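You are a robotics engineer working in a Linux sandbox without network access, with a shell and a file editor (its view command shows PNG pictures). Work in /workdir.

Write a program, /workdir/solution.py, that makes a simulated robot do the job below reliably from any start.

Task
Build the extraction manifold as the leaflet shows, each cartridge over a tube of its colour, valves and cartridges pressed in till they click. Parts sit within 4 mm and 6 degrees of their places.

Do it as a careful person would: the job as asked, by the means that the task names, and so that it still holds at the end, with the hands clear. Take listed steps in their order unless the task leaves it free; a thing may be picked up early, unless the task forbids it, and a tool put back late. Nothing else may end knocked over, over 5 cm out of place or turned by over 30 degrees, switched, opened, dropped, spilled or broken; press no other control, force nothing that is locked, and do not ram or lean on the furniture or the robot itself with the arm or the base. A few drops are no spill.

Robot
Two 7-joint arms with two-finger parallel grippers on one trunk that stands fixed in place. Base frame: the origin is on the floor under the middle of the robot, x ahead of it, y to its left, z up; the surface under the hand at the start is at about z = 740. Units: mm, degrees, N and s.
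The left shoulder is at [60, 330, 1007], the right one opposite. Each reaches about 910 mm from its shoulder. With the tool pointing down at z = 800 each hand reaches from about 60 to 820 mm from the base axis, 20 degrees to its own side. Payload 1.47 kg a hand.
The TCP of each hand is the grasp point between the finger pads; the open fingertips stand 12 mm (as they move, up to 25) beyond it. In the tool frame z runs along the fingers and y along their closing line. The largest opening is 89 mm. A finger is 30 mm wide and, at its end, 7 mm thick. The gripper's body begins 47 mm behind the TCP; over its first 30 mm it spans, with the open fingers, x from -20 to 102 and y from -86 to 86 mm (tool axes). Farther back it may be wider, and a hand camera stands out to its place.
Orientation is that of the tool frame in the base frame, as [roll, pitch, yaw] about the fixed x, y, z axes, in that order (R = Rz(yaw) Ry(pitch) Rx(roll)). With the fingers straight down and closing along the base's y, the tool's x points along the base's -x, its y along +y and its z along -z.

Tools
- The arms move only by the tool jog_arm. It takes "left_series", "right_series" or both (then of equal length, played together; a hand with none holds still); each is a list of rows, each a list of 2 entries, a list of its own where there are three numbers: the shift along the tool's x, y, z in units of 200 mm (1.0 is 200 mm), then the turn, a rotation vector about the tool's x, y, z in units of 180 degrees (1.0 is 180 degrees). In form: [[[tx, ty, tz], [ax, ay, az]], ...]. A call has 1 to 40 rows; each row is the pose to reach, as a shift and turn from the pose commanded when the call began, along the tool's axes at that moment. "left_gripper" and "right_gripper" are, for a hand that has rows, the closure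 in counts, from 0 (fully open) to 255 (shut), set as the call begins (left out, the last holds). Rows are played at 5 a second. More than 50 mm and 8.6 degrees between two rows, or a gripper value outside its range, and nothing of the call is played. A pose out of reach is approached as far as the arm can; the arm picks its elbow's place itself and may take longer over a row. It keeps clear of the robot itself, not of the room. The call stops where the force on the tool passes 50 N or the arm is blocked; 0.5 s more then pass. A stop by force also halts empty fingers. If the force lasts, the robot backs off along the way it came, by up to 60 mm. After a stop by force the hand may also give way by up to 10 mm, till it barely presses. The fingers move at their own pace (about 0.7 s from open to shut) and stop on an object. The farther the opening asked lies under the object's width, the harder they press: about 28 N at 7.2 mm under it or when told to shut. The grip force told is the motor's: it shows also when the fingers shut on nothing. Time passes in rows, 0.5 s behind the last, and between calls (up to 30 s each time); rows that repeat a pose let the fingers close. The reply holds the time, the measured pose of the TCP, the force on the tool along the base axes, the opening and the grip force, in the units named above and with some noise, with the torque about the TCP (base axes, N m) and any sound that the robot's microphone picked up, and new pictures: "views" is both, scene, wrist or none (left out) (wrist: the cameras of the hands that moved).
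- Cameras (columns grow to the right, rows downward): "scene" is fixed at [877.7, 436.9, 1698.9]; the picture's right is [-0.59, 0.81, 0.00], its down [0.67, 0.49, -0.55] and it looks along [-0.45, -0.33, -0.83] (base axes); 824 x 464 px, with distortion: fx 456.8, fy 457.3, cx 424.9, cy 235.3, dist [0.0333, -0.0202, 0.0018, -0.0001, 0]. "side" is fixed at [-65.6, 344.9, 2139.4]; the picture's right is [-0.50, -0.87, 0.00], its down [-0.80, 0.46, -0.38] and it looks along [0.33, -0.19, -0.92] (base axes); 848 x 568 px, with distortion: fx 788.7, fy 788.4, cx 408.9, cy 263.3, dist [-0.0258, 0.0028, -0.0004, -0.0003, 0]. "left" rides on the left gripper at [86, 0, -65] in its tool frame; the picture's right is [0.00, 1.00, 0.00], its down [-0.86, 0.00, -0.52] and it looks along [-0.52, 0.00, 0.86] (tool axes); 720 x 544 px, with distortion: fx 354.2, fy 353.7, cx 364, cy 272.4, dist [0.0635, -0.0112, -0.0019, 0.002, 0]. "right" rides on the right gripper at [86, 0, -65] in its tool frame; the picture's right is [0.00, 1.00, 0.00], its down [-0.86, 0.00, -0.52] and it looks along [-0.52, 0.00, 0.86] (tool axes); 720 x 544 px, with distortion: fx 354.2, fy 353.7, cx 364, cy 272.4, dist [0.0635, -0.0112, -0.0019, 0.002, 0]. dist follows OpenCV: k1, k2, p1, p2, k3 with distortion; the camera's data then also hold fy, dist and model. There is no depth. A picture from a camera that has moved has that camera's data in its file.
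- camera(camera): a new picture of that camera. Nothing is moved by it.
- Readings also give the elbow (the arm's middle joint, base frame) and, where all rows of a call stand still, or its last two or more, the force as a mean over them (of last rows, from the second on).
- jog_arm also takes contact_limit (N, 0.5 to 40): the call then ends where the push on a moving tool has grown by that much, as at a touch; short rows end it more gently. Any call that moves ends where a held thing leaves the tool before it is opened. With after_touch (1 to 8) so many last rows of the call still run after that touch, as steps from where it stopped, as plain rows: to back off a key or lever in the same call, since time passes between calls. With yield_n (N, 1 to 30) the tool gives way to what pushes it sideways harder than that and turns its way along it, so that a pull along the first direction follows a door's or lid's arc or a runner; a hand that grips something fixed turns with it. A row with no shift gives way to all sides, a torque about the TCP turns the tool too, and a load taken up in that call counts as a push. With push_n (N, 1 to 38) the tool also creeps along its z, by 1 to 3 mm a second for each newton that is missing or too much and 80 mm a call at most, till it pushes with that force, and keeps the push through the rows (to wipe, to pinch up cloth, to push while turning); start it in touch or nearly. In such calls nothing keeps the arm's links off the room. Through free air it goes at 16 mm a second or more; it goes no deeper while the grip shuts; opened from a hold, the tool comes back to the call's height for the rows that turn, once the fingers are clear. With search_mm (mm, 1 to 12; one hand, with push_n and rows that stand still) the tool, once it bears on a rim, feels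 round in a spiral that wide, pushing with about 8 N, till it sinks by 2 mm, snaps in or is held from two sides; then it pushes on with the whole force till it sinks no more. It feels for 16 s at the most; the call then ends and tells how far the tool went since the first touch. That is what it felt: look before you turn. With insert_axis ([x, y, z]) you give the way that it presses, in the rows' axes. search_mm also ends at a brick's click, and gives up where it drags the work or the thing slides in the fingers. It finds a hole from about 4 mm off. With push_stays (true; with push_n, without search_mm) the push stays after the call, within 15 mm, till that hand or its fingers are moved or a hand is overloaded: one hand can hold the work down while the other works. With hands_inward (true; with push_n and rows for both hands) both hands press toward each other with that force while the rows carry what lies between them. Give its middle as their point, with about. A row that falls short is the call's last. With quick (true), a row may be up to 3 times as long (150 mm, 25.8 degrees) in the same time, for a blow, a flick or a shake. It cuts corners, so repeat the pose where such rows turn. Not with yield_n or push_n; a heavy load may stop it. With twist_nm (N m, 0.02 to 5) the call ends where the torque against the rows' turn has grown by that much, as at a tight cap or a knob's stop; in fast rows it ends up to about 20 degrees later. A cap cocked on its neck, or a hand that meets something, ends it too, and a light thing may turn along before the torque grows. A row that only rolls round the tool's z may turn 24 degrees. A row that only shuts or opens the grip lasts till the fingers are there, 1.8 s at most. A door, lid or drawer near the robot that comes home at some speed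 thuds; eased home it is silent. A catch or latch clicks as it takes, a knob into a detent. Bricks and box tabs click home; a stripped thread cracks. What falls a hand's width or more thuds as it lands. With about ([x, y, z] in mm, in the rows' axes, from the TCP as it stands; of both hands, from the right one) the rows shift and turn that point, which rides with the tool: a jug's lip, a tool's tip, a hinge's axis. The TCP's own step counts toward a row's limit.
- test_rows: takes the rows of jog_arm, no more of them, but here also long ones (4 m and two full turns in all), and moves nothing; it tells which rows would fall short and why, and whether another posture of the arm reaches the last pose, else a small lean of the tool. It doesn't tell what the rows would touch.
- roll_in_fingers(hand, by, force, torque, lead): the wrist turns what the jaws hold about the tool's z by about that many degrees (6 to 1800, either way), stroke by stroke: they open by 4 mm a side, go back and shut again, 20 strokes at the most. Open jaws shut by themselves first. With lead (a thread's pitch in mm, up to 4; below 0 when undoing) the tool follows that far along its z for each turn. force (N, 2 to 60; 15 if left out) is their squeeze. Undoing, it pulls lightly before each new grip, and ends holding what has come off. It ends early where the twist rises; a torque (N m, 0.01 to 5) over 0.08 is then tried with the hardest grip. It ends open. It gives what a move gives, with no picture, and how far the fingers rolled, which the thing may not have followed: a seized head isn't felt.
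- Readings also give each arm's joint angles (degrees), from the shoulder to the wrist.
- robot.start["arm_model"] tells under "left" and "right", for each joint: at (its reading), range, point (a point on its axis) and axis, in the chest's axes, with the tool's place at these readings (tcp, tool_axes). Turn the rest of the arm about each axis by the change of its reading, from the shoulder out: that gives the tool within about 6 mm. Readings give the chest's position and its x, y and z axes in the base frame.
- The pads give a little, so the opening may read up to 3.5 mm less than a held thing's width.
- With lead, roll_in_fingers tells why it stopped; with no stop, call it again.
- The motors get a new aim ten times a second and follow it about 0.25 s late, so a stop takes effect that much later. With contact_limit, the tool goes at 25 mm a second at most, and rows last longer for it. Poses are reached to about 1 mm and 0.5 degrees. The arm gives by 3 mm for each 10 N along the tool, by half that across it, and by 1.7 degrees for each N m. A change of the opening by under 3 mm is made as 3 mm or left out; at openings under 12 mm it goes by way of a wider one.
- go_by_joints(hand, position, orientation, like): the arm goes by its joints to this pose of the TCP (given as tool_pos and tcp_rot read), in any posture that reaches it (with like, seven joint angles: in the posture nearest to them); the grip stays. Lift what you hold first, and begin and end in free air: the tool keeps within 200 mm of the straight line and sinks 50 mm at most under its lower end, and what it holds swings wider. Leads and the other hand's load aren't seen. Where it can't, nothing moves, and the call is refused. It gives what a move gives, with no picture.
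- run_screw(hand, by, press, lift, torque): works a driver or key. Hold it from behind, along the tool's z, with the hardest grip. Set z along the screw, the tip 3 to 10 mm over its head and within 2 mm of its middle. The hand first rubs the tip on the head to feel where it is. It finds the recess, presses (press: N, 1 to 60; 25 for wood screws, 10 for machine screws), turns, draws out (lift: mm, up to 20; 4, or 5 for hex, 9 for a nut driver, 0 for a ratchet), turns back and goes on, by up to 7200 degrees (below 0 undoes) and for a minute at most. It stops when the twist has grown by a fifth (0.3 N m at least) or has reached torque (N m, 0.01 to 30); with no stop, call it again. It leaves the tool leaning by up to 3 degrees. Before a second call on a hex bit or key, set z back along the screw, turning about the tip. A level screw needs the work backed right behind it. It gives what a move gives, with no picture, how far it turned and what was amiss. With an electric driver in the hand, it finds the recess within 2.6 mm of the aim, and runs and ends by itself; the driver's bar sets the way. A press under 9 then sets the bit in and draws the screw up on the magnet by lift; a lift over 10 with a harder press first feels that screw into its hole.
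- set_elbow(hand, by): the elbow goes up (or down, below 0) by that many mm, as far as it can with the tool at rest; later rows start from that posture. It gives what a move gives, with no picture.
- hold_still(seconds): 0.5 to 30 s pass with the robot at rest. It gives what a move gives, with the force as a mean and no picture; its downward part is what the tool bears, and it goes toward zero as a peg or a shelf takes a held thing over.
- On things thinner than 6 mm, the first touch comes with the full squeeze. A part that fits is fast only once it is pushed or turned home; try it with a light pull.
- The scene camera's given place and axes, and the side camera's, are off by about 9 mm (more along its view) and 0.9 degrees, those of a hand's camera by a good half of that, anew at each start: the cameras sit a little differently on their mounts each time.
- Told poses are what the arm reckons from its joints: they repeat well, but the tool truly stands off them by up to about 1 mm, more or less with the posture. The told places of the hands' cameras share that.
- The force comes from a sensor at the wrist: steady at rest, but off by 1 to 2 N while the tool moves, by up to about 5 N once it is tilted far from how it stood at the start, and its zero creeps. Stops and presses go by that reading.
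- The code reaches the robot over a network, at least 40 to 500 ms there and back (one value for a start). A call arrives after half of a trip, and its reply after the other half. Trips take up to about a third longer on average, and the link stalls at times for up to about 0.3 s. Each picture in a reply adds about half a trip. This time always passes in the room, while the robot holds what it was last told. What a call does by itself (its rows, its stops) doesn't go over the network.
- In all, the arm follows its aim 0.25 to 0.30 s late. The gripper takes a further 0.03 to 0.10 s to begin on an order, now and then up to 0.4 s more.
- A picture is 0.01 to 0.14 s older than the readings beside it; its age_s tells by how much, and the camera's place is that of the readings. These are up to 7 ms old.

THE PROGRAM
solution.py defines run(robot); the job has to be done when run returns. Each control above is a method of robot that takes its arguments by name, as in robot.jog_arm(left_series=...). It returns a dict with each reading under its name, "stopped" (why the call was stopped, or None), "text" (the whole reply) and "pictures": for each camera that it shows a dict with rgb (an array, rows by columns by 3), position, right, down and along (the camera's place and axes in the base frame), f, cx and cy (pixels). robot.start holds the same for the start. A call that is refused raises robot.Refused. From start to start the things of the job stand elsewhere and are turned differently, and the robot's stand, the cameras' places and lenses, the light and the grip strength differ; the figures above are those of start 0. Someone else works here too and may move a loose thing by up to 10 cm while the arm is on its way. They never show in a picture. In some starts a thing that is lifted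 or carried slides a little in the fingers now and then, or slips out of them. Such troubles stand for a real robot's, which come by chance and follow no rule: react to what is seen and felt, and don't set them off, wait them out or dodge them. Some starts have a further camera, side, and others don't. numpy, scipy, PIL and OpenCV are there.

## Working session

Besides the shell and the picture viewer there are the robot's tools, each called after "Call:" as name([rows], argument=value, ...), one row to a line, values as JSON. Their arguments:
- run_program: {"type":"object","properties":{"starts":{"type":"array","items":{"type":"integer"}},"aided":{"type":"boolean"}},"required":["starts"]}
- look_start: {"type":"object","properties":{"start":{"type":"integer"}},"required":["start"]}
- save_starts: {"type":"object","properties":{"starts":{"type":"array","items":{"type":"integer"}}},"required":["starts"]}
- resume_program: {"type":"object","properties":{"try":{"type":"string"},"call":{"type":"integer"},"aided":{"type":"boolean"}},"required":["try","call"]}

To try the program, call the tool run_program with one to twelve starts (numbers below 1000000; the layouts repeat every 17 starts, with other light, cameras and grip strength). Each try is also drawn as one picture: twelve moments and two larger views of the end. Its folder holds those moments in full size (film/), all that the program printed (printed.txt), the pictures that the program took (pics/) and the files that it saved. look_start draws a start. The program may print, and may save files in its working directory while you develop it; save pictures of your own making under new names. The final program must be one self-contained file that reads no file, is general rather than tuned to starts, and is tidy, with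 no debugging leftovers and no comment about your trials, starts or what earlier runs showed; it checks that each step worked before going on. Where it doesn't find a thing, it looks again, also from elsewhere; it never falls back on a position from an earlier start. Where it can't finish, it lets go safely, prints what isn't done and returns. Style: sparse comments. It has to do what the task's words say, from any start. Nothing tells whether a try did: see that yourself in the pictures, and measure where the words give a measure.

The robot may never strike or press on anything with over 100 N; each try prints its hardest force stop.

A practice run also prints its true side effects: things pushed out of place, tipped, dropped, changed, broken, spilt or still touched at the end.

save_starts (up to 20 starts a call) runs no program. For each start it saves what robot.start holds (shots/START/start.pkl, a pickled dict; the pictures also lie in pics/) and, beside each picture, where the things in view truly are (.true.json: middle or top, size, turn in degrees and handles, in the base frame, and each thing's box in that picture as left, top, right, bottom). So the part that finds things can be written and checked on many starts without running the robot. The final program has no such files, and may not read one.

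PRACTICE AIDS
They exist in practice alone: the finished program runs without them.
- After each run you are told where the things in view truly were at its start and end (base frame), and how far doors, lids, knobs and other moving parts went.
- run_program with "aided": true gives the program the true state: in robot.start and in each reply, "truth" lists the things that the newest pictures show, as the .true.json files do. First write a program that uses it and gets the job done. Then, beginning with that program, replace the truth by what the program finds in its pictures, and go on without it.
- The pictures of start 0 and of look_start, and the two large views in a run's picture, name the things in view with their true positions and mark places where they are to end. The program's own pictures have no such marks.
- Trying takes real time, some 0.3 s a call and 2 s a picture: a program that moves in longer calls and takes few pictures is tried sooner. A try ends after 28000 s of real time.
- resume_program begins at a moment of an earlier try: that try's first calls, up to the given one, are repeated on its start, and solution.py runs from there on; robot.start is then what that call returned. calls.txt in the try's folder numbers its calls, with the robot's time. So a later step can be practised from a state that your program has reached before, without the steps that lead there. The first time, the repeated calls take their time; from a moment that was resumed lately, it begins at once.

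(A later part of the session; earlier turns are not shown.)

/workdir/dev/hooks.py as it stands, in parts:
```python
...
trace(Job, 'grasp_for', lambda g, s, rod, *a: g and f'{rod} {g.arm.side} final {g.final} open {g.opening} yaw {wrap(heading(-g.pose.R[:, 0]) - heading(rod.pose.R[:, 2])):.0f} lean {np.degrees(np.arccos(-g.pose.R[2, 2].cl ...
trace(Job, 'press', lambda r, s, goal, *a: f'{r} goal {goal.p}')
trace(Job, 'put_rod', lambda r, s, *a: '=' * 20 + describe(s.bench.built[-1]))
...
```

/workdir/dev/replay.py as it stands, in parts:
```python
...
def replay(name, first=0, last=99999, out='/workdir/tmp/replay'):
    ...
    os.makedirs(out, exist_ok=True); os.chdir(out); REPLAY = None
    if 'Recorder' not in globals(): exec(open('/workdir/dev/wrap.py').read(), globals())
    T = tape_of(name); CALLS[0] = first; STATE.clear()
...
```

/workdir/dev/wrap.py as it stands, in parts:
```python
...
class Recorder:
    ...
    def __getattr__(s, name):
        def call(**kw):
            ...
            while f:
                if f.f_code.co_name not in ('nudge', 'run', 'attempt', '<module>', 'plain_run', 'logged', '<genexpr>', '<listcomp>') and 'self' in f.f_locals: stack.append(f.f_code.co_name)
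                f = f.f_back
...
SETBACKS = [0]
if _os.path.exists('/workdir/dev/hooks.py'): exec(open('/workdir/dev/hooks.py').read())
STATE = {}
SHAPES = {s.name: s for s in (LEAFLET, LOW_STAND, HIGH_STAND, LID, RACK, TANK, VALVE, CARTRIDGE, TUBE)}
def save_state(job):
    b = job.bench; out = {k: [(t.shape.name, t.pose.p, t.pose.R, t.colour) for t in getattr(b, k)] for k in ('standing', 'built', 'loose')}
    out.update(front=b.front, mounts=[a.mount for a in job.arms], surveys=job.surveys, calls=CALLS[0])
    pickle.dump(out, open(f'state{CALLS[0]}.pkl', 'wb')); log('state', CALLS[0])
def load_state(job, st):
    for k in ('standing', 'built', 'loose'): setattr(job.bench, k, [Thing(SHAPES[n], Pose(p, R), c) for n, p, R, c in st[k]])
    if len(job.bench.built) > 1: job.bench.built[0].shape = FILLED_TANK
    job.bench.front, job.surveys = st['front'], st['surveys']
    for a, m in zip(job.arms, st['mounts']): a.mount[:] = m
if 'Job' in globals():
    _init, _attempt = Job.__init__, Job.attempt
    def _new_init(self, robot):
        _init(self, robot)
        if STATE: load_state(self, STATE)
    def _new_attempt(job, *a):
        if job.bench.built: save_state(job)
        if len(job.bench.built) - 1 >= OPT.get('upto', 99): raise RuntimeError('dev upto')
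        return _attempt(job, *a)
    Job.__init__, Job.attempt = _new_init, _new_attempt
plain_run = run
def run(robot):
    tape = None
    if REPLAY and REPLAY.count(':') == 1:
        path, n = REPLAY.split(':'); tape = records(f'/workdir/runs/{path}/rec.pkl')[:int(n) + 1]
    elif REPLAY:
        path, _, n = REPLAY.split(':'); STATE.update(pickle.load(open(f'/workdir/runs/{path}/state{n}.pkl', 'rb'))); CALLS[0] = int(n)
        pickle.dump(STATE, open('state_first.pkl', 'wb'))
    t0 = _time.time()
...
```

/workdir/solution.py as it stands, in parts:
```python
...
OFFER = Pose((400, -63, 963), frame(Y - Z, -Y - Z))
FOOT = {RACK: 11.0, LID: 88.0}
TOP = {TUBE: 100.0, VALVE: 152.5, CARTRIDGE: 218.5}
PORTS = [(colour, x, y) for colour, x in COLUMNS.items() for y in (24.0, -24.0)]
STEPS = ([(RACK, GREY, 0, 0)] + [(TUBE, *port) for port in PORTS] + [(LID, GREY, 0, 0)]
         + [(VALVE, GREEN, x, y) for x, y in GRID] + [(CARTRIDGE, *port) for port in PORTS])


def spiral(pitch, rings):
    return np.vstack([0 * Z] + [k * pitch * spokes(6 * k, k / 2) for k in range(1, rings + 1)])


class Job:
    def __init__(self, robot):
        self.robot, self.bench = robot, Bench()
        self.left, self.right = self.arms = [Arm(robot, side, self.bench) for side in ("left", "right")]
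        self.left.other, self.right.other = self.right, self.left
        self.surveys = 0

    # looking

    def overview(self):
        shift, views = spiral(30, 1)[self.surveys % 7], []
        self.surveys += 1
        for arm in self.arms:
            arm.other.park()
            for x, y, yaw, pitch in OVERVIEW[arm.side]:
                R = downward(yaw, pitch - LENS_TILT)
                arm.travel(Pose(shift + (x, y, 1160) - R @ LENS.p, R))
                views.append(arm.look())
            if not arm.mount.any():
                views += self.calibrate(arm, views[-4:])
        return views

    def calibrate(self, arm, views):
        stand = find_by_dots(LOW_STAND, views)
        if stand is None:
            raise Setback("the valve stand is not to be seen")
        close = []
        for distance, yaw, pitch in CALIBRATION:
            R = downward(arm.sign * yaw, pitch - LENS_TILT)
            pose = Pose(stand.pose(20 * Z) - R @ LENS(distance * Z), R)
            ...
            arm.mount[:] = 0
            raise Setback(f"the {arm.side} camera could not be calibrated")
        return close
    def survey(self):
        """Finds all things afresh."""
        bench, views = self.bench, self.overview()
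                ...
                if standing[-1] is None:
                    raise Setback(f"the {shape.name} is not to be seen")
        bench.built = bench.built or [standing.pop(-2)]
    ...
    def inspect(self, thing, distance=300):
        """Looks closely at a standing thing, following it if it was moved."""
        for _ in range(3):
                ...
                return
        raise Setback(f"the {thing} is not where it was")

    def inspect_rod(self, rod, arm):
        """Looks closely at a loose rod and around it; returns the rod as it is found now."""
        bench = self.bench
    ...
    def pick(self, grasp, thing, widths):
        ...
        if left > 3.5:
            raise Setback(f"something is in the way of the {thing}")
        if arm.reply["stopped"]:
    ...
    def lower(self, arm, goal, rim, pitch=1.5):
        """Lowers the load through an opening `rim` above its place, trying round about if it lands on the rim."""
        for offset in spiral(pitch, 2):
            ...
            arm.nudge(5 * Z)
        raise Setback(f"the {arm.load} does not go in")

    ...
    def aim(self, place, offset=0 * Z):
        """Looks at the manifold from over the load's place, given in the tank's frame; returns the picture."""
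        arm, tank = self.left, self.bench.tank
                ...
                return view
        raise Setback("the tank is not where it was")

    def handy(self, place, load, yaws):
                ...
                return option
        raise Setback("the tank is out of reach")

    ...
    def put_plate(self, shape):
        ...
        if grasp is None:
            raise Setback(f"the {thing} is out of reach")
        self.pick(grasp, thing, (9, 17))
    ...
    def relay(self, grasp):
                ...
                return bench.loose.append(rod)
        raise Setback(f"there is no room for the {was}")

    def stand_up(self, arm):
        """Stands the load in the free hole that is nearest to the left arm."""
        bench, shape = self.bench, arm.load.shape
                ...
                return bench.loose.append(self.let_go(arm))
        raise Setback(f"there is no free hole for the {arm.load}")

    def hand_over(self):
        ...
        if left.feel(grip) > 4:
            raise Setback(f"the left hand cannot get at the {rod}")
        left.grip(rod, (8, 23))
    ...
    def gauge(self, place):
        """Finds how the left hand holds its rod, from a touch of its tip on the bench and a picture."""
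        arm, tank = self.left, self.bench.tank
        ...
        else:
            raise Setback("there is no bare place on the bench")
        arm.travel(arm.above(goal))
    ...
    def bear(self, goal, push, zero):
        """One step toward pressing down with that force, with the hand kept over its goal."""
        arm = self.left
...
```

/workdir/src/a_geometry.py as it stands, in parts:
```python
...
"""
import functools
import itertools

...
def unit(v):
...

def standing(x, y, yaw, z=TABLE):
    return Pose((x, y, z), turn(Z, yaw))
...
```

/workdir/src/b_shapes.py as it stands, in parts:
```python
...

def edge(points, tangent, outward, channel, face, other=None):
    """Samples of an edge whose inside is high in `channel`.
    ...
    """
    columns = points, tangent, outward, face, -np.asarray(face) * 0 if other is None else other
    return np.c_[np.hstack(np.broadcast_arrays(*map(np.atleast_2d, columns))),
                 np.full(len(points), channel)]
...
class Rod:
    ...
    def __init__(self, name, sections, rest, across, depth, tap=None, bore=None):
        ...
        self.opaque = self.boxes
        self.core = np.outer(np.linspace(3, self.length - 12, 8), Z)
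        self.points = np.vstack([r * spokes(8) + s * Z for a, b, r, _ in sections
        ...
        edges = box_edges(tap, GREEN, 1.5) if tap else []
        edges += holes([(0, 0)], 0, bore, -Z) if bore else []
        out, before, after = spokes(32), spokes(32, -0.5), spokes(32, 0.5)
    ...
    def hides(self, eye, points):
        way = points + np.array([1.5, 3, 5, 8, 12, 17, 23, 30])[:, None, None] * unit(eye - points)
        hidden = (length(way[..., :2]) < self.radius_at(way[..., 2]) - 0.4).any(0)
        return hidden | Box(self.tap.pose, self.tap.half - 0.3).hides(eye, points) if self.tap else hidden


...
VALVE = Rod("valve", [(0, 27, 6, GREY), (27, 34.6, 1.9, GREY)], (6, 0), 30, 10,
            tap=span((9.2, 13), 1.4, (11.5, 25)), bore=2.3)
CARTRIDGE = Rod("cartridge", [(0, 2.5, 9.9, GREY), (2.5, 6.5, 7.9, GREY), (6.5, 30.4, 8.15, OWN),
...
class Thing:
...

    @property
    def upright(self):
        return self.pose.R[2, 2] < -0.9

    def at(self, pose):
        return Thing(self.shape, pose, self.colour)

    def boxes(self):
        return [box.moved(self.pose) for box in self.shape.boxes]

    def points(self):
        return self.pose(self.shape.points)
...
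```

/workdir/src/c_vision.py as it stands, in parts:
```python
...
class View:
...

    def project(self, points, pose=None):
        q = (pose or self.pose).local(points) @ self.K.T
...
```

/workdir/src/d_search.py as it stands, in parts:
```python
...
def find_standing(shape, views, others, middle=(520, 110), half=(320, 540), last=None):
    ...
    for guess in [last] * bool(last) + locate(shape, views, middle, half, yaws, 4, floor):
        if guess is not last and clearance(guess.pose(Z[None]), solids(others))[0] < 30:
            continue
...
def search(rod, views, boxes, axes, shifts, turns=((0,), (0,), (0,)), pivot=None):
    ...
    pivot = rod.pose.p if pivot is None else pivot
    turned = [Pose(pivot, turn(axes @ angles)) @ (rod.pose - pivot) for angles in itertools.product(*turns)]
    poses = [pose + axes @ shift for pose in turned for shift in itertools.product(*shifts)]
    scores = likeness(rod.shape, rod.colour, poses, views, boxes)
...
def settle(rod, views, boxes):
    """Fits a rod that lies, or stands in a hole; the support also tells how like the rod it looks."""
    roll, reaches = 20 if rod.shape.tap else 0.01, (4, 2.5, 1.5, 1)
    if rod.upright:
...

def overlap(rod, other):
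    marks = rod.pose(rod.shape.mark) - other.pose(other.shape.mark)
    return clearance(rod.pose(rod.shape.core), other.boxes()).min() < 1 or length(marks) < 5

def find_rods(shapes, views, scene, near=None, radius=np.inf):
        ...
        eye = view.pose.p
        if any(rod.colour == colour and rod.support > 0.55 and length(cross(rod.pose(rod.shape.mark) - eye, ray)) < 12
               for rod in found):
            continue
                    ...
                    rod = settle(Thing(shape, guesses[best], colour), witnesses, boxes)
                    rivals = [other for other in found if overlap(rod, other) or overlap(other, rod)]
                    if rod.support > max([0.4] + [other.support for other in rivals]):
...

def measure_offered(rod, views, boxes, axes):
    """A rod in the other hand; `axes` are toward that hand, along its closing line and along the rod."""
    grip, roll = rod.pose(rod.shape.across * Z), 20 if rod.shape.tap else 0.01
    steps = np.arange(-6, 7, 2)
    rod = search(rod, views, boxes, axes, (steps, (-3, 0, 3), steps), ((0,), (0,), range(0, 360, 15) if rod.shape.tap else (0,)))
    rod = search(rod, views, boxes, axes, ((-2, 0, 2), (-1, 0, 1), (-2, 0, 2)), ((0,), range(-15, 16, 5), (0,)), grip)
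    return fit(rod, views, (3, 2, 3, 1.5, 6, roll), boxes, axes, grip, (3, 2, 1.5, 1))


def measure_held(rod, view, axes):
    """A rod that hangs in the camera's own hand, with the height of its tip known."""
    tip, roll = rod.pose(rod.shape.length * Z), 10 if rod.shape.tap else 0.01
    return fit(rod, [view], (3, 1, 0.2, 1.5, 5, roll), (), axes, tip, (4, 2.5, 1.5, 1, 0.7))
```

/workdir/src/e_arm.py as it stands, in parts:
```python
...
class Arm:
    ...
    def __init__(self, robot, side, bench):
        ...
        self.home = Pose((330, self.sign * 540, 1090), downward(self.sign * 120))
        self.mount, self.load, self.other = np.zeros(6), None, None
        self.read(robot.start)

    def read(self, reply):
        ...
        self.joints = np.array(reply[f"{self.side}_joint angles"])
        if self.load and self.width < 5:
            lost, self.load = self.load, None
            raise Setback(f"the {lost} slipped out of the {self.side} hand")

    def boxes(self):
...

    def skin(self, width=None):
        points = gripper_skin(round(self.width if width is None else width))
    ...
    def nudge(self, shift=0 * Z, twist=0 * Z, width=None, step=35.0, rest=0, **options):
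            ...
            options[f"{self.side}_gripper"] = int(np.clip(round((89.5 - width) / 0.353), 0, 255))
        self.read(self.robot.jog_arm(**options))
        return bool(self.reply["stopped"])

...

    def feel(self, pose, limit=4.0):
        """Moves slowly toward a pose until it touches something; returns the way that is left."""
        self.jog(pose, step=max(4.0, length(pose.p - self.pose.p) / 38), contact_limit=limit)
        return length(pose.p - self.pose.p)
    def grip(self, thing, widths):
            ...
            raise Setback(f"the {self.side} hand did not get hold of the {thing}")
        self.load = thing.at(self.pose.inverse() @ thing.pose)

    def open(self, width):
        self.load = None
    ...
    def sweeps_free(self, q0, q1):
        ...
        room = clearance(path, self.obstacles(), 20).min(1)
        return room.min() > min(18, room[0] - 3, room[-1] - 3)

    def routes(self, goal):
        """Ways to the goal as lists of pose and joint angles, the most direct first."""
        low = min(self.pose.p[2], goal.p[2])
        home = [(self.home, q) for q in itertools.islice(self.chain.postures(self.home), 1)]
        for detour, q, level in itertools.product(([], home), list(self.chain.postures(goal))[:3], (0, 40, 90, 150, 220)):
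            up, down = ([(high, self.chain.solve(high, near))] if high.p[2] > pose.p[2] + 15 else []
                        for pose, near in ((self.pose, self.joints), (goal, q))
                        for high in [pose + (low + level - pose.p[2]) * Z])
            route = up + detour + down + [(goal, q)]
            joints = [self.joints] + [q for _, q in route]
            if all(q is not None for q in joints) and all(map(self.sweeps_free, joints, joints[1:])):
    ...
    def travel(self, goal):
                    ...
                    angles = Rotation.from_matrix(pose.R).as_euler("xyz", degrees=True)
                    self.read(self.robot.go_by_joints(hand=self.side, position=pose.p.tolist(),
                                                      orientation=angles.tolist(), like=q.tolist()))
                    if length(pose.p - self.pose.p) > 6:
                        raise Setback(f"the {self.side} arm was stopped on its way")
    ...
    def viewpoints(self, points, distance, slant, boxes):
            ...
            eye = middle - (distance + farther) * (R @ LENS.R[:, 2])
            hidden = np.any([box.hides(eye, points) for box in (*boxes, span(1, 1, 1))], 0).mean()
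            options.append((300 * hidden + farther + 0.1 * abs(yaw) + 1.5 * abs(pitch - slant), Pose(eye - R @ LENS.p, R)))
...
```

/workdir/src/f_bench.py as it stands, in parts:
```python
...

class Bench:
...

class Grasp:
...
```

```bash
cd /workdir; cp -r src tmp/src_v1; python3 - <<'E'
def sub(p, *pairs):
    s = open(p).read()
    for a, b in pairs:
        assert a in s, (p, a)
        s = s.replace(a, b)
    open(p, 'w').write(s)
sub('src/a_geometry.py', ("import functools\n", "import collections\nimport functools\n"),
('''def standing(x, y''', '''def turned(pose, R, pivot):
    return Pose(pivot, R) @ (pose - pivot)


def standing(x, y'''))
sub('src/b_shapes.py',
("edges += holes([(0, 0)], 0, bore, -Z) if bore else []", "edges += holes([(0, 0)], bore[1], bore[0], -Z) if bore else []"),
("bore=2.3)", "bore=(2.2, 1.5))"),
("    columns = points, tangent, outward, face, -np.asarray(face) * 0 if other is None else other\n", "    columns = points, tangent, outward, face, other\n"),
("def edge(points, tangent, outward, channel, face, other=None):", "def edge(points, tangent, outward, channel, face, other=0 * Z):"),
('''    def at(self, pose):
        return Thing(self.shape, pose, self.colour)
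''', '''    @property
    def tip(self):
        return self.pose(self.shape.length * Z)

    @property
    def mark(self):
        return self.pose(self.shape.mark)

    def at(self, pose):
        return Thing(self.shape, pose, self.colour)
'''),
('''        self.core = np.outer''', '''        self.roll = 15 if tap else 0.01
        self.core = np.outer'''),
('''        hidden = (length(way[..., :2]) < self.radius_at(way[..., 2]) - 0.4).any(0)
''', '''        hidden = (length(way[..., :2]) < self.radius_at(way[..., 2]) - 0.4).any(0)
        hidden &= length(points[:, :2]) > self.radius_at(points[:, 2]) - 3
'''))
s = open('src/d_search.py').read()
s = s[:s.index('def measure_offered')] + '''def measure_offered(rod, views, boxes, axes):
    """A rod in the other hand; `axes` are toward that hand, along its closing line and along the rod."""
    grip, steps = rod.pose(rod.shape.across * Z), np.arange(-6, 7, 2)
    rod = search(rod, views, boxes, axes, (steps, (-3, 0, 3), steps), ((0,), (0,), range(0, 360, 15) if rod.shape.tap else (0,)))
    rod = search(rod, views, boxes, axes, ((-2, 0, 2), (-1, 0, 1), (-2, 0, 2)), ((0,), range(-15, 16, 5), (0,)), grip)
    return fit(rod, views, (3, 2, 3, 1.5, 6, rod.shape.roll), boxes, axes, grip, (3, 2, 1.5, 1))


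def measure_held(rod, view, axes):
    """A rod that hangs in the camera's own hand, with the height of its tip known."""
    floor, rolls = rod.tip[2], range(-45, 46, 15) if rod.shape.tap else (0,)
    for _ in range(2):
        rod = search(rod, [view], (), axes, ((-4, -2, 0, 2, 4), (0,), (0,)), ((0,), range(-18, 19, 3), rolls))
        rod = rod.at(rod.pose + (floor - rod.tip[2]) * Z)
    return fit(rod, [view], (3, 1, 0.2, 1.5, 5, rod.shape.roll), (), axes, rod.tip, (4, 2.5, 1.5, 1, 0.7))


def measure_slide(rod, view, axes):
    """A rod in the camera's own hand that may have slid or rolled between the pads."""
    return fit(rod, [view], (1, 0.1, 1, 0.1, 2, rod.shape.roll), (), axes, reaches=(4, 2.5, 1.5, 1, 0.7))


def measure_seated(rod, views, boxes):
    return fit(rod, views, (0.3, 0.3, 3, 4, 4, rod.shape.roll), boxes, pivot=rod.tip)
'''
open('src/d_search.py', 'w').write(s)
sub('src/d_search.py',
("clearance(guess.pose(Z[None]), solids(others))[0] < 30", "clearance(np.array([(*guess.pose.p[:2], TABLE)]), solids(others))[0] < 30"),
('''    turned = [Pose(pivot, turn(axes @ angles)) @ (rod.pose - pivot) for angles in itertools.product(*turns)]
    poses = [pose + axes @ shift for pose in turned for shift in itertools.product(*shifts)]''',
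'''    leans = [turned(rod.pose, turn(axes @ angles), pivot) for angles in itertools.product(*turns)]
    poses = [pose + axes @ shift for pose in leans for shift in itertools.product(*shifts)]'''),
("roll, reaches = 20 if rod.shape.tap else 0.01, (4, 2.5, 1.5, 1)", "roll, reaches = rod.shape.roll, (4, 2.5, 1.5, 1)"),
('''    marks = rod.pose(rod.shape.mark) - other.pose(other.shape.mark)
    return clearance(rod.pose(rod.shape.core), other.boxes()).min() < 1 or length(marks) < 5''',
'''    room = min(clearance(a.pose(a.shape.core), b.boxes()).min() for a, b in ((rod, other), (other, rod)))
    return room < 1 or length(rod.mark - other.mark) < 5'''),
("overlap(rod, other) or overlap(other, rod)", "overlap(rod, other)"),
("length(cross(rod.pose(rod.shape.mark) - eye, ray)) < 12\n               for rod in found", "length(cross(rod.mark - eye, ray)) < 12 for rod in found"))
sub('src/e_arm.py',
('''        self.mount, self.load, self.other = np.zeros(6), None, None
        self.read(robot.start)
''', '''        self.mount, self.other = np.zeros(6), None
        self.load, self.grasp, self.clicked = None, None, False
        self.read(robot.start)
'''),
('''        if self.load and self.width < 5:
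            lost, self.load = self.load, None
            raise Setback(f"the {lost} slipped out of the {self.side} hand")
''', '''        self.clicked |= "snap" in str(reply.get("heard"))

    def command(self, name, **arguments):
        reply = getattr(self.robot, name)(**arguments)
        self.read(reply)
        self.other.read(reply)
        for arm in (self, self.other):
            if arm.load and arm.width < 5:
                lost, arm.load = arm.load, None
                raise Setback(f"the {lost} slipped out of the {arm.side} hand")
'''),
('''    def skin(self''', '''    def holds(self, thing):
        self.load = thing.at(self.pose.inverse() @ thing.pose)

    def carrying(self, pose):
        """The hand's pose that puts the load at the given one."""
        return pose @ self.load.pose.inverse()

    def skin(self'''),
("        self.read(self.robot.jog_arm(**options))\n", '        self.command("jog_arm", **options)\n'),
('''    def feel(self, pose, limit=4.0):''', '''    def feel(self, pose, limit=4.0, step=5.0):'''),
("step=max(4.0, length(pose.p - self.pose.p) / 38)", "step=max(step, length(pose.p - self.pose.p) / 38)"),
("        self.load = thing.at(self.pose.inverse() @ thing.pose)\n\n    def open", "        self.holds(thing)\n\n    def open"),
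("return room.min() > min(18, room[0] - 3, room[-1] - 3)", "return room[-1] > 0 and room.min() > min(18, room[0] - 3, room[-1] - 3)"),
('''                    self.read(self.robot.go_by_joints(hand=self.side, position=pose.p.tolist(),
                                                      orientation=angles.tolist(), like=q.tolist()))
''', '''                    self.command("go_by_joints", hand=self.side, position=pose.p.tolist(),
                                 orientation=angles.tolist(), like=q.tolist())
'''),
('''            up, down = ([(high, self.chain.solve(high, near))] if high.p[2] > pose.p[2] + 15 else []
                        for pose, near in ((self.pose, self.joints), (goal, q))
                        for high in [pose + (low + level - pose.p[2]) * Z])
            route = up + detour + down + [(goal, q)]
''', '''            route = raised(self.pose, self.joints, low + level) + detour + raised(goal, q, low + level) + [(goal, q)]
'''),
('''        low = min(self.pose.p[2], goal.p[2])
''', '''        def raised(pose, near, z):
            high = pose + (z - pose.p[2]) * Z
            return [(high, self.chain.solve(high, near))] if z > pose.p[2] + 15 else []

        low = min(self.pose.p[2], goal.p[2])
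'''),
("hidden = np.any([box.hides(eye, points) for box in (*boxes, span(1, 1, 1))], 0).mean()", "hidden = np.mean(np.any([box.hides(eye, points) for box in boxes], 0))"))
s = open('src/f_bench.py').read()
s = s[:s.index('class Bench')] + '''FOOT = {RACK: 11.0, LID: 88.0}
TOP = {TUBE: 100.0, VALVE: 152.5, CARTRIDGE: 218.5}


class Step(collections.namedtuple("Step", "shape colour x y")):
    def __str__(self):
        return str(Thing(self.shape, None, self.colour))

    def place(self):
        """Where the part belongs, in the tank's frame."""
        if self.shape in FOOT:
            return Pose(FOOT[self.shape] * Z)
        return Pose((self.x, self.y, TOP[self.shape]), downward(90))


PORTS = [(colour, x, y) for y in (24.0, -24.0) for colour, x in COLUMNS.items()]
STAGES = [[Step(RACK, GREY, 0, 0)], [Step(TUBE, *port) for port in PORTS], [Step(LID, GREY, 0, 0)],
          [Step(VALVE, GREEN, x, y) for _, x, y in PORTS], [Step(CARTRIDGE, *port) for port in PORTS]]


class Bench:
    """What is known of the things. `parts` holds what has been added to the tank, by step."""

    def __init__(self):
        self.standing, self.loose, self.parts = [], [], {}
        self.tank = self.front = None
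        self.failed = []

    def manifold(self):
        return [self.tank, *self.parts.values()] if self.tank else []

    def scene(self):
        return self.standing + self.manifold()

    def boxes(self, but=None):
        return solids(thing for thing in self.scene() + self.loose if thing is not but)

    def get(self, shape):
        return next((thing for thing in self.scene() if thing.shape is shape), None)

    def has(self, shape):
        return any(step.shape is shape for step in self.parts)

    def remove(self, thing):
        for group in (self.standing, self.loose):
            group[:] = [other for other in group if other is not thing]

    def update(self, thing, views):
        """Corrects the place of a standing thing, or by it that of the manifold; returns how far it has moved."""
        whole = thing in self.manifold()
        others = [other for other in self.scene()
                  if other is not thing and not (whole and other.shape in (*TANKS, RACK, TUBE))]
        found = find_again(thing, views, others)
        if found is None:
            raise Setback(f"the {thing} is not to be seen")
        change = found.pose @ thing.pose.inverse()
        moved = length(change(thing.points()) - thing.points()).max()
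        for part in self.manifold() if whole else [thing]:
            part.pose = change @ part.pose
        return moved

    def update_manifold(self, views):
        return self.update(self.get(LID) if self.has(LID) else self.tank, views)

    def wanted(self):
        return (VALVE, CARTRIDGE) if self.has(LID) else (VALVE, CARTRIDGE, TUBE)

    def update_loose(self, views, near, radius):
        found = find_rods(self.wanted(), views, self.scene(), near, radius)
        self.loose = [old for old in self.loose if not any(overlap(old, new) for new in found)] + found
        return found

    def spots(self):
        return plan((self.front + 190, 110), (190, 480), 20, TABLE).reshape(-1, 3)

    def free_spots(self, near, room):
        """Bare places on the bench, the nearest first."""
        spots = self.spots()
        gaps = np.minimum(*(clearance(spots + height * Z, self.boxes()) for height in (5, 100)))
        spots, gaps = spots[gaps > room], gaps[gaps > room]
        return spots[np.argsort(length(spots - near) - 4 * np.minimum(gaps, room + 30))]

    def failures(self, pose):
        """How often a grasp like this one has failed."""
        return sum(length(pose.p - other.p) < 4 and np.trace(pose.R.T @ other.R) > 2.95 for other in self.failed)


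''' + s[s.index('class Grasp'):]
open('src/f_bench.py', 'w').write(s)
sub('src/f_bench.py',
('''        if arm.side == "right" and grasp.room(boxes) > 2 and grasp.reachable():''', '''        if arm.side == "right" and grasp.room(boxes) > 2 and bench.failures(grasp.pose) < 2 and grasp.reachable():'''),
("        cost += 8 * max(0.0, 3 - room)\n", "        cost += 8 * max(0.0, 3 - room) + 15 * bench.failures(grasp.pose)\n"),
("if grasp.room(bench.boxes(but=rod)) > 2 and grasp.reachable():", "if grasp.room(bench.boxes(but=rod)) > 2 and bench.failures(pose) < 2 and grasp.reachable():"))
E
cat > src/g_job.py <<'E'
# ---------------------------------------------------------------- the job

OVERVIEW = {"left": ((300, 450, 0, 20), (300, 150, 0, 20), (600, 150, 180, 0), (600, 450, 180, 0)),
            "right": ((300, -300, 0, 20), (330, -20, 0, 20), (600, -20, 180, 0), (600, -300, 180, 0))}
CALIBRATION = ((240, 180, 0), (240, 90, 0), (260, 0, 40), (260, -90, 40), (240, -90, 5))
OFFER = Pose((0, 0, 200), frame(Y - Z, -Y - Z))


def spiral(pitch, rings):
    return np.vstack([0 * Z] + [k * pitch * spokes(6 * k, k / 2) for k in range(1, rings + 1)])


def lean(rod):
    return np.degrees(np.arccos(min(1.0, -rod.pose.R[2, 2])))


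def offer_axes(hand):
    return frame(hand.R[:, 0], -hand.R[:, 2])


def offer_views(hand, top):
    return [Pose(top, offer_axes(hand)) @ Pose(-55 * Z, turn(Z, roll)) for roll in (-35, 35)]


class Job:
    def __init__(self, robot):
        self.robot, self.bench = robot, Bench()
        self.left, self.right = self.arms = [Arm(robot, side, self.bench) for side in ("left", "right")]
        self.left.other, self.right.other = self.right, self.left
        self.surveys, self.faults = 0, {}

    # looking

    def overview(self):
        shift, views = spiral(30, 1)[self.surveys % 7], []
        self.surveys += 1
        for arm in self.arms:
            arm.other.park()
            for x, y, yaw, pitch in OVERVIEW[arm.side]:
                R = downward(yaw, pitch - LENS_TILT)
                pose = Pose(shift + (x, y, 1160) - R @ LENS.p, R)
                arm.travel(arm.above(pose))
                views.append(arm.look())
            if not arm.mount.any():
                views += self.calibrate(arm, views[-4:])
        return views

    def calibrate(self, arm, views):
        stand = find_by_dots(LOW_STAND, views)
        if stand is None:
            raise Setback("the valve stand is not to be seen")
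        close = []
        for distance, yaw, pitch in CALIBRATION:
            R = downward(arm.sign * yaw, pitch - LENS_TILT)
            pose = Pose(stand.pose(20 * Z) - R @ LENS(distance * Z), R)
            if arm.chain.reaches(pose):
                arm.travel(pose)
                close.append(arm.look())
        if calibrate(views + close, [stand]) < 18:
            arm.mount[:] = 0
            raise Setback(f"the {arm.side} camera could not be calibrated")
        return close

    def survey(self):
        """Finds all things afresh."""
        bench, views = self.bench, self.overview()
        high = [view for view in views if view.pose.p[2] > 1100]
        if bench.tank:
            bench.update_manifold(high)
        taken = [thing.shape.name for thing in (*bench.manifold(), self.left.load) if thing]
        standing = []
        for shape in (LOW_STAND, HIGH_STAND, HIGH_STAND, LID, RACK, TANK, LEAFLET):
            if shape.name not in taken:
                area = ((760, 200), (140, 330)) if shape is LEAFLET else ()
                standing.append(find_standing(shape, high, standing + bench.manifold(), *area))
                if standing[-1] is None:
                    raise Setback(f"the {shape.name} is not to be seen")
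        bench.tank = bench.tank or standing.pop(-2)
        bench.standing, bench.front = standing, bench.front or standing[0].pose.p[0] - 40
        bench.loose = find_rods(bench.wanted(), views, bench.scene())

    def inspect(self, thing, distance=300):
        """Looks closely at a standing thing, following it if it was moved."""
        for _ in range(3):
            top = thing.pose(span(*thing.shape.half, (thing.shape.top - 1, thing.shape.top)).skin(60))
            if self.bench.update(thing, self.left.views_of(top, distance)) < 15:
                return
        raise Setback(f"the {thing} is not where it was")

    def inspect_rod(self, rod, arm):
        """Looks closely at a loose rod and around it; returns the rod as it is found now."""
        bench = self.bench
        shown = rod.points()[rod.shape.points[:, 2] < (28 if rod.upright else 99)]
        views = arm.views_of(shown, 230, 40 if rod.upright else 10, screens(bench.scene()))
        for stand in bench.standing:
            if stand.shape in (LOW_STAND, HIGH_STAND) and clearance(rod.pose.p[None], stand.boxes())[0] < 90:
                bench.update(stand, views)
        bench.remove(rod)
        found = bench.update_loose(views, rod.mark, 125)
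        return next((new for new in found if (new.shape, new.colour) == (rod.shape, rod.colour)
                     and length(new.mark - rod.mark) < 12), None)

    def aim(self, place, offset=0 * Z):
        """Looks at the manifold from over the load's place, given in the tank's frame; returns the picture."""
        arm, bench = self.left, self.bench
        for _ in range(3):
            arm.travel(arm.above(arm.carrying(bench.tank.pose @ place)) @ Pose(offset))
            view = arm.look()
            if bench.update_manifold([view.without(screens([arm.held()]))]) < 10:
                return view
        raise Setback("the tank is not where it was")

    # taking and putting

    def pick(self, grasp, thing, widths):
        arm, bench = grasp.arm, self.bench
        arm.other.park()
        hover = arm.above(grasp.pose, grasp.opening)
        bench.failed.append(grasp.pose)
        arm.travel(hover)
        arm.jog(grasp.pose + min(hover.p[2] - grasp.pose.p[2], 110) * Z, width=grasp.opening, rest=2)
        if arm.feel(grasp.pose, 5) > 3.5:
            raise Setback(f"something is in the way of the {thing}")
        if arm.reply["stopped"]:
            arm.nudge(0.8 * Z)
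        arm.grip(thing, widths)
        arm.grasp = grasp
        bench.failed.pop()
        bench.remove(thing)
        if thing.shape not in FOOT and not thing.upright:
            self.draw_out(arm)
        arm.rise()

    def draw_out(self, arm):
        """Takes the load from under any overhang before it is lifted."""
        points = np.vstack([arm.pose(arm.skin()) + height * Z for height in (3, 20, 40)])
        boxes = [box for box in self.bench.boxes() if box.distance(arm.pose.p) < 150]
        shift = max(spiral(2, 5), key=lambda shift: clearance(points + shift, boxes, 2.0).min() - 0.1 * length(shift))
        if shift.any():
            arm.nudge(shift + 3 * Z, step=2)

    def lower(self, arm, goal, rim, pitch=1.5):
        """Lowers the load through an opening `rim` above its place, trying round about if it lands on the rim."""
        for offset in spiral(pitch, 2):
            arm.jog(goal + offset + (rim + 5) * Z)
            if arm.feel(goal + offset - 4 * Z, 5) < 4 + rim / 2:
                return
            arm.nudge(5 * Z)
        raise Setback(f"the {arm.load} does not go in")

    def let_go(self, arm, spread=9):
        thing = arm.held()
        arm.open(min(arm.width + spread, 89))
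        arm.rise()
        return thing

    def handy(self, place, load, yaws):
        """The place turned by one of the yaws, so that the left hand reaches it."""
        options = [Pose(place.p, turn(Z, yaw) @ place.R) for yaw in yaws]
        tools = [self.bench.tank.pose @ option @ load.inverse() for option in options]
        for tool, option in sorted(zip(tools, options), key=lambda pair: self.left.awkwardness(pair[0])):
            if self.left.chain.reaches(tool, tool + 110 * Z):
                return option
        raise Setback("the tank is out of reach")

    def lay_down(self, arm):
        """Sets the load down as it was taken, on a bare place where it can be taken in the right way."""
        bench, grasp, shape = self.bench, arm.grasp, arm.load.shape
        was, plate = arm.load.at(grasp.pose @ arm.load.pose), shape in FOOT
        middle, boxes = was.points().mean(0) * (1, 1, 0) + TABLE * Z, bench.boxes()
        spots = bench.free_spots(middle, 115 if plate else shape.length / 2 + 25)
        for spot, yaw in itertools.product(spots, (0, 45, -45, 90, -90, 135, -135, 180)):
            change = Pose(spot, turn(Z, yaw)) @ Pose(-middle)
            thing, down = was.at(change @ was.pose), Grasp(arm, change @ grasp.pose, grasp.opening, False)
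            up = down if plate else handover_pinch(self.right, thing, 8)
            near = 300 < length((spot - up.arm.chain.shoulder)[:2]) < 660
            if near and min(down.room(boxes), up.room(boxes)) > 9 and down.reachable() and up.reachable():
                arm.travel(arm.above(down.pose))
                arm.jog(down.pose + 30 * Z)
                arm.feel(down.pose - 4 * Z)
                self.let_go(arm)
                return (bench.standing if plate else bench.loose).append(thing)
        raise Setback(f"there is no room for the {was}")

    def stand_up(self, arm):
        """Stands the load in the free hole that is nearest to the left arm."""
        bench, shape = self.bench, arm.load.shape
        holes = [(hole, stand) for stand in bench.standing if stand.shape is (LOW_STAND if shape is VALVE else HIGH_STAND)
                 for hole in stand.places() if all(length((rod.pose.p - hole)[:2]) > 25 for rod in bench.loose)]
        for hole, stand in sorted(holes, key=lambda pair: length(pair[0] - self.left.chain.shoulder)):
            top = lowest_top(shape, hole)
            hand = downward(heading(arm.chain.shoulder - hole))
            goal = arm.carrying(Pose(top, frame(-Z, hand @ arm.load.pose.R[:, 0])))
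            if arm.chain.reaches(goal, arm.above(goal)):
                arm.travel(arm.above(goal))
                before = stand.pose
                bench.update(stand, [arm.look()])
                self.lower(arm, stand.pose @ before.inverse() @ goal, hole[2] - top[2] + shape.length)
                return bench.loose.append(self.let_go(arm))
        raise Setback(f"there is no free hole for the {arm.load}")

    def put_away(self, arm):
        (self.stand_up if arm.load.upright_in_hand else self.lay_down)(arm)

    # rack and lid

    def put_plate(self, step):
        arm, bench, shape = self.left, self.bench, step.shape
        if not arm.load:
            thing = bench.get(shape)
            self.inspect(bench.tank)
            self.inspect(thing)
            poses = [thing.pose @ Pose((0, 0, shape.top + 5 + fingertip(14)), downward(yaw)) for yaw in (90, -90)]
            grasps = [Grasp(arm, pose, 44, True) for pose in sorted(poses, key=arm.awkwardness)]
            grasp = next((grasp for grasp in grasps if grasp.reachable()), None)
            if grasp is None:
                raise Setback(f"the {thing} is out of reach")
            self.pick(grasp, thing, (9, 17))
        place = self.handy(step.place(), arm.load.pose, (0, 180))
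        view = self.aim(place, (-60, 0, -135))
        arm.holds(fit(arm.held(), [view], (2, 0.5, 2, 0.5, 2, 2), axes=arm.pose.R))
        goal = arm.carrying(bench.tank.pose @ place)
        arm.travel(arm.above(goal))
        self.lower(arm, goal, TANK.top - FOOT[shape])
        bench.parts[step] = Thing(shape, bench.tank.pose @ step.place())
        bench.tank.shape = FILLED_TANK
        self.let_go(arm, 30)

    # rods

    def choose(self, step):
        rods = [rod for rod in self.bench.loose if (rod.shape, rod.colour) == (step.shape, step.colour)]
        if step.shape is TUBE:
            return sorted(rods, key=lambda rod: length(rod.pose.p - self.left.chain.shoulder) - 1000 * rod.upright)
        return sorted(rods, key=lambda rod: -clearance(rod.points(), self.bench.boxes(but=rod), 60).min())

    def grasp_for(self, rod, arms):
        return (grasp_upright if rod.upright else grasp_lying)(rod, arms, self.bench)

    def fetch(self, step):
        """Ends with the left hand holding the step's rod from above."""
        for _ in range(6):
            grasps = ((rod, self.grasp_for(rod, self.arms)) for rod in self.choose(step))
            rod, grasp = next(((rod, grasp) for rod, grasp in grasps if grasp), (None, None))
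            if rod is None:
                raise Setback(f"no {step} is to be had")
            rod = self.inspect_rod(rod, grasp.arm)
            grasp = rod and (self.grasp_for(rod, [grasp.arm]) or self.grasp_for(rod, self.arms))
            if not grasp:
                continue
            self.pick(grasp, rod, (8, 90))
            if grasp.final:
                return self.hand_over() if grasp.arm is self.right else None
            self.put_away(grasp.arm)
        raise Setback(f"no {step} could be taken")

    def offer(self):
        """The right hand's pose for the handover: over bare bench, against which the rod shows well."""
        left, right = self.arms
        top = OFFER(right.load.pose.p)
        sights = [top - eye for eye in (view(LENS.p) for view in offer_views(OFFER, top))] + [-Z]
        behind = np.array([top + sight * (z - top[2]) / sight[2] for sight in sights for z in (5, 45, 120)])
        spots = self.bench.spots()
        spots = spots[spots[:, 0] > self.bench.front + 20]
        gaps = clearance(spots[:, None] + behind, self.bench.boxes(), 45).min(1)
        for spot in spots[np.argsort(length(spots[:, :2] - (400, -60)) - 12 * gaps)]:
            hand, views = OFFER + spot, offer_views(OFFER, top + spot)
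            if (all(arm.chain.reaches(pose) and arm.above(pose).p[2] == pose.p[2]
                    for arm, pose in ((right, hand), (left, views[0]), (left, views[1])))):
                return hand
        raise Setback("there is no room for the handover")

    def hand_over(self):
        left, right = self.arms
        right.travel(self.offer())
        rod, axes, views = right.held(), offer_axes(right.pose), []
        for pose in offer_views(right.pose, rod.pose.p):
            left.travel(pose)
            views.append(left.look())
        rod = measure_offered(rod, views, right.boxes(), axes)
        right.holds(rod)
        rod = rod if rod.shape.tap else rod.at(Pose(rod.pose.p, frame(rod.pose.R[:, 2], axes[:, 0])))
        grip = rod.pose @ Pose((rod.shape.depth - fingertip(14)) * Z)
        left.travel(grip @ Pose(-45 * Z))
        left.jog(grip @ Pose(-22 * Z), width=36, rest=3)
        if left.feel(grip) > 4:
            raise Setback(f"the left hand cannot get at the {rod}")
        left.grip(rod, (8, 23))
        right.open(right.width + 24)
        right.nudge(-70 * right.pose.R[:, 2])
        left.nudge(-40 * left.pose.R[:, 2])
        right.park()

    def gauge(self, place):
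        """Finds how the left hand holds its rod, from a touch of its tip on the bench and a picture."""
        arm, bench = self.left, self.bench
        for spot in bench.free_spots(bench.tank.pose.p, 60):
            goal = arm.carrying(Pose(spot + arm.load.shape.length * Z, bench.tank.pose.R @ place.R))
            if clearance(goal(arm.skin()), bench.boxes(), 30).min() > 25 and arm.chain.reaches(goal, arm.above(goal)):
                break
        else:
            raise Setback("there is no bare place on the bench")
        arm.travel(arm.above(goal))
        arm.jog(goal + 15 * Z)
        arm.feel(goal - 25 * Z, 3, step=2)
        rod = arm.held()
        arm.holds(rod.at(rod.pose + (TABLE - rod.tip[2]) * Z))
        arm.nudge(25 * Z)
        view = arm.look()
        arm.holds(measure_held(arm.held(), view, arm.pose.R))

    def bear(self, goal, push, zero):
        """One step toward pressing down with that force, with the hand kept over its goal."""
        arm = self.left
        force = arm.force - zero
        more = np.clip(push - force[2], -18, 8)
        outward = unit((arm.pose.p - arm.chain.shoulder) * (1, 1, 0))
        aside = (goal.p - arm.pose.p + GIVE_ACROSS * force) * (1, 1, 0) - GIVE_OUTWARD * more * outward
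        arm.nudge(aside - GIVE_ALONG * more * Z, 0.7 * rotvec(goal.R @ arm.pose.R.T), rest=1)
        return (arm.force - zero)[2]

    def press(self, goal):
        """Presses down until it clicks or nothing gives; returns how far above the goal the hand stayed."""
        arm = self.left
        arm.jog(goal + 12 * Z, rest=1)
        zero, arm.clicked = arm.force, False
        arm.feel(goal, 3, step=1)
        for _ in range(14):
            push, height = self.bear(goal, 46, zero), arm.pose.p[2] - goal.p[2]
            if arm.clicked or push > 43 or height < -5 or (push > 20 and height > 6):
                break
        for _ in range(4):
            if self.bear(goal, 1, zero) < 6:
                break
        return height

    def press_top(self, seat):
        """Presses a rod home with the ends of the shut fingers."""
        arm = self.left
        goal = self.over(seat) + fingertip(0) * Z
        arm.travel(arm.above(goal, 0))
        arm.nudge(width=0, rest=4)
        self.press(goal)
        arm.rise()

    def over(self, seat):
        """The left hand's pose at the top of a rod on the lid, with the closing line along the lid."""
        place = self.handy(Pose(self.bench.tank.pose.local(seat.p), downward(90)), Pose(), (0, 180))
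        return self.bench.tank.pose @ place

    def trim(self, seat):
        """Turns the held valve's tap to where it belongs."""
        arm = self.left
        view, rod = arm.look(), arm.held()
        rod = measure_slide(rod.at(rod.pose + (seat.p[2] - rod.pose.p[2]) * Z), view, arm.pose.R)
        error = wrap(seat.yaw - rod.pose.yaw)
        if 1.5 < abs(error) < 30:
            arm.jog(turned(arm.pose, turn(Z, error), seat.p))

    def put_tube(self, step):
        arm, bench = self.left, self.bench
        arm.load.pose.R = np.eye(3)
        place = self.handy(step.place(), arm.load.pose, (0, 180))
        view, rack = self.aim(place), bench.get(RACK)
        rack.pose = fit_standing(rack, [view], bench.tank.boxes()[:4] + arm.held().boxes(), 1, reaches=(3, 2, 1.5, 1)).pose
        seat = rack.pose @ (place - FOOT[RACK] * Z)
        self.lower(arm, arm.carrying(seat), RACK.top - 4)
        bench.parts[step] = Thing(TUBE, seat, step.colour)
        self.let_go(arm, 7)

    def plug_in(self, step):
        arm, bench = self.left, self.bench
        place = self.handy(step.place(), Pose(arm.load.pose.p), (0,) if step.shape.tap else (0, 180))
        for offset in spiral(1.5, 1):
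            self.gauge(place)
            view, rod = self.aim(place), arm.held()
            if length(measure_slide(rod, view, arm.pose.R).mark - rod.mark) > 1.2:
                continue
            seat = bench.tank.pose @ place
            height = self.press(arm.carrying(seat) + offset)
            if arm.clicked or height < 6:
                break
            arm.nudge(10 * Z)
        else:
            raise Setback(f"the {step} does not go in")
        if step.shape.tap:
            self.trim(seat)
        bench.parts[step] = Thing(step.shape, seat, step.colour)
        self.let_go(arm, 7)
        if not arm.clicked:
            self.audit([step])

    # checking

    def audit(self, steps):
        """Looks at the rods of these steps and mends what is amiss."""
        bench = self.bench
        for chances in (3, 2, 1, 0):
            rods = {step: bench.parts[step] for step in steps}
            views = self.left.views_of(np.array([rod.mark for rod in rods.values()]), 210, 40, count=3)
            bench.update_manifold(views)
            mended = False
            for step, rod in rods.items():
                others = [other for other in bench.parts.values() if other is not rod and other.shape is not RACK]
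                found = measure_seated(rod, views, screens(others))
                fault = self.faults[step] = self.fault(found, rod)
                if fault and chances and step.shape is not TUBE and fault != "missing":
                    self.press_top(Pose(found.pose.p * (1, 1, 0) + rod.pose.p[2] * Z)) if fault == "not home" else self.straighten(found, rod)
                    mended = True
            if not mended:
                return

    @staticmethod
    def fault(found, rod):
        if found.support < 0.25:
            return "missing"
        if lean(found) > 4:
            return "leaning"
        if found.tip[2] > rod.tip[2] + 2.2:
            return "not home"
        if rod.shape.tap and abs(wrap(found.pose.yaw - rod.pose.yaw)) > 3.5:
            return "turned"
        return None

    def straighten(self, found, rod):
        arm = self.left
        seat = rod.pose if rod.shape.tap else self.over(rod.pose)
        found = found if rod.shape.tap else found.at(Pose(found.pose.p, frame(found.pose.R[:, 2], seat.R[:, 0])))
        grip = found.pose @ Pose((rod.shape.depth - fingertip(14)) * Z)
        arm.travel(arm.above(grip, 30))
        arm.jog(grip @ Pose(-20 * Z), width=30, rest=4)
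        if arm.feel(grip) < 4:
            arm.grip(found, (8, 23))
            goal = arm.carrying(seat + (found.pose.p[2] - seat.p[2]) * Z)
            for _ in range(2):
                arm.jog(goal, step=2)
        arm.open(30)
        arm.rise()

    # the whole

    def recover(self):
        """Draws the hands back; the right one sets down what it holds."""
        left, right = self.arms
        for arm in self.arms:
            if not arm.load:
                arm.open(min(max(arm.width, 24) + 6, 89))
        if left.load and right.load:
            right.open(right.width + 24)
        if length(left.pose.p - right.pose.p) < 130:
            for arm in self.arms[::1 if right.load else -1]:
                arm.nudge(-60 * arm.pose.R[:, 2])
        for arm in self.arms:
            arm.rise()
        if right.load:
            left.park()
            self.put_away(right)

    def persist(self, action, *arguments):
        """Carries an action out, looking at everything afresh after each setback."""
        for tries in range(6):
            try:
                if tries:
                    self.recover()
                if tries or not self.bench.tank:
                    self.survey()
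                action(*arguments)
                return True
            except (Setback, self.robot.Refused) as setback:
                print("Setback:", setback)
        return False

    def put(self, step):
        if step in self.bench.parts:
            return
        if step.shape in FOOT:
            return self.put_plate(step)
        if not self.left.load:
            self.fetch(step)
        self.put_tube(step) if step.shape is TUBE else self.plug_in(step)

    def build(self):
        for stage in STAGES:
            if not all(self.persist(self.put, step) for step in stage):
                return
            if len(stage) > 1:
                self.persist(self.audit, stage + STAGES[3] * (stage is STAGES[4]))

    def finish(self):
        for arm in self.arms:
            if arm.load:
                self.put_away(arm)
            arm.park()
        for step in itertools.chain(*STAGES):
            fault = self.faults.get(step) if step in self.bench.parts else "not put in"
            if fault:
                print(f"Not done: the {step} is {fault}")


def run(robot):
    job = Job(robot)
    job.build()
    job.finish()
E
python3 - <<'E'
def sub(p, *pairs):
    s = open(p).read()
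    for a, b in pairs:
        assert a in s, (p, a)
        s = s.replace(a, b)
    open(p, 'w').write(s)
sub('/workdir/src/g_job.py', ("(self.stand_up if arm.load.upright_in_hand else self.lay_down)(arm)", "along_fingers = arm.load.shape not in FOOT and arm.load.pose.R[2, 2] > 0.8\n        (self.stand_up if along_fingers else self.lay_down)(arm)"))
sub('/workdir/src/a_geometry.py', ("import collections\n", "import collections\nimport copy\n"))
sub('/workdir/src/c_vision.py', ('''    def project(self''', '''    def without(self, boxes):
        view = copy.copy(self)
        view.fingers = self.fingers + boxes
        return view

    def project(self'''))
sub('/workdir/src/e_arm.py', ('''    def skin(self''', '''    def awkwardness(self, pose):
        """Least where the camera stands on the far side of the hand."""
        return pose.R[:, 0] @ (self.chain.shoulder - pose.p)

    def skin(self'''))
s=open('/workdir/dev/wrap.py').read()
a=s.index("def save_state"); b=s.index("plain_run = run")
s=s[:a]+'''def save_state(job):
    b = job.bench; pk = lambda t: (t.shape.name, t.pose.p, t.pose.R, t.colour)
    out = {k: [pk(t) for t in getattr(b, k)] for k in ('standing', 'loose')}
    out['built'] = [pk(t) for t in b.manifold()]
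    out.update(front=b.front, mounts=[a.mount for a in job.arms], surveys=job.surveys, calls=CALLS[0])
    pickle.dump(out, open(f'state{CALLS[0]}.pkl', 'wb')); log('state', CALLS[0])
def load_state(job, st):
    un = lambda k: [Thing(SHAPES[n], Pose(p, R), c) for n, p, R, c in st[k]]
    b = job.bench; b.standing, b.loose = un('standing'), un('loose'); b.tank, *rest = un('built')
    for t in rest:
        b.parts[min((s for s in itertools.chain(*STAGES) if s.shape is t.shape), key=lambda s: length(b.tank.pose(s.place().p) - t.pose.p))] = t
    if rest: b.tank.shape = FILLED_TANK
    b.front, job.surveys = st['front'], st['surveys']
    for a, m in zip(job.arms, st['mounts']): a.mount[:] = m
if 'Job' in globals():
    _init, _persist = Job.__init__, Job.persist
    def _new_init(self, robot):
        _init(self, robot)
        if STATE: load_state(self, STATE)
    def _new_persist(job, action, arg):
        if isinstance(arg, Step) and arg in job.bench.parts: return True
        if STATE and not isinstance(arg, Step) and CALLS[0] == STATE['calls'] and (not OPT.get('audit') or len(job.bench.parts) != {TUBE: 7, VALVE: 14, CARTRIDGE: 20}[arg[0].shape]): return True
        if job.bench.tank: save_state(job)
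        if isinstance(arg, Step) and len(job.bench.parts) >= OPT.get('upto', 99): raise RuntimeError('dev upto')
        return _persist(job, action, arg)
    Job.__init__, Job.persist = _new_init, _new_persist
'''+s[b:]
s=s.replace("('nudge', 'run', 'attempt',","('nudge', 'command', 'run', 'persist', 'build', 'put',")
open('/workdir/dev/wrap.py','w').write(s)
s=open('/workdir/dev/hooks.py').read()
s=s[:s.index("trace(Job, 'press'")]+'''trace(None, 'measure_slide', lambda r, t, v, axes: f'mark {(r.mark - t.mark) @ axes} roll {wrap(r.pose.yaw - t.pose.yaw):.1f} yaw {wrap(r.pose.yaw + 90):.1f} ' + describe(r).split('] ')[-1])
trace(None, 'measure_seated', lambda r, t, *a: f'{r} dz {r.tip[2] - t.tip[2]:.1f} lean {lean(r):.1f} roll {wrap(r.pose.yaw - t.pose.yaw):.1f} yaw {wrap(r.pose.yaw + 90):.1f} ' + describe(r).split('TRUE')[-1])
trace(Job, 'press', lambda r, s, goal, *a: f'height {r:.1f} click {s.left.clicked} goal {goal.p}')
trace(Job, 'put', lambda r, s, step: '=' * 20 + describe(s.bench.parts[step]))
'''
open('/workdir/dev/hooks.py','w').write(s)
E
cat > tmp/a.py <<'E'
exec(open('/workdir/dev/replay.py').read())
job=replay('024',352,352); M=job.M; T=job.T; b=job.bench
vs=[rec_view(T,k,M) for k in (356,358,360)]; TRUTH['now']=T[360][2]['truth']
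print(b.update_manifold(vs)); ims=[]
for st in STAGES[3]:
    rod=b.parts.get(st) or Thing(VALVE,b.tank.pose@st.place(),GREEN)
    oth=screens([o for o in b.parts.values() if o is not rod and o.shape is not RACK])
    r=measure_seated(rod,vs,oth)
    if st in b.parts: ims+=[draw(v,[r],k=5,crop=(r.mark,330),occl=oth,gamma=1.5) for v in vs]
rod=b.parts[STAGES[3][0]]
for k in (364,368):
    v=rec_view(T,k,M); TRUTH['now']=T[k][2]['truth']
    r=measure_slide(rod.at(Pose(rod.pose.p,v.tool.R)),v,v.tool.R); ims.append(draw(v,[r],k=4,crop=(r.mark,330)))
sheet(ims,3); LOG.flush(); print(open('/workdir/tmp/replay/log.txt').read())
E
python3 tmp/a.py
```

```text
Traceback (most recent call last):
  File "/workdir/tmp/a.py", line 2, in <module>
    job=replay('024',352,352); M=job.M; T=job.T; b=job.bench
  File "<string>", line 13, in replay
IndexError: list index out of range
```

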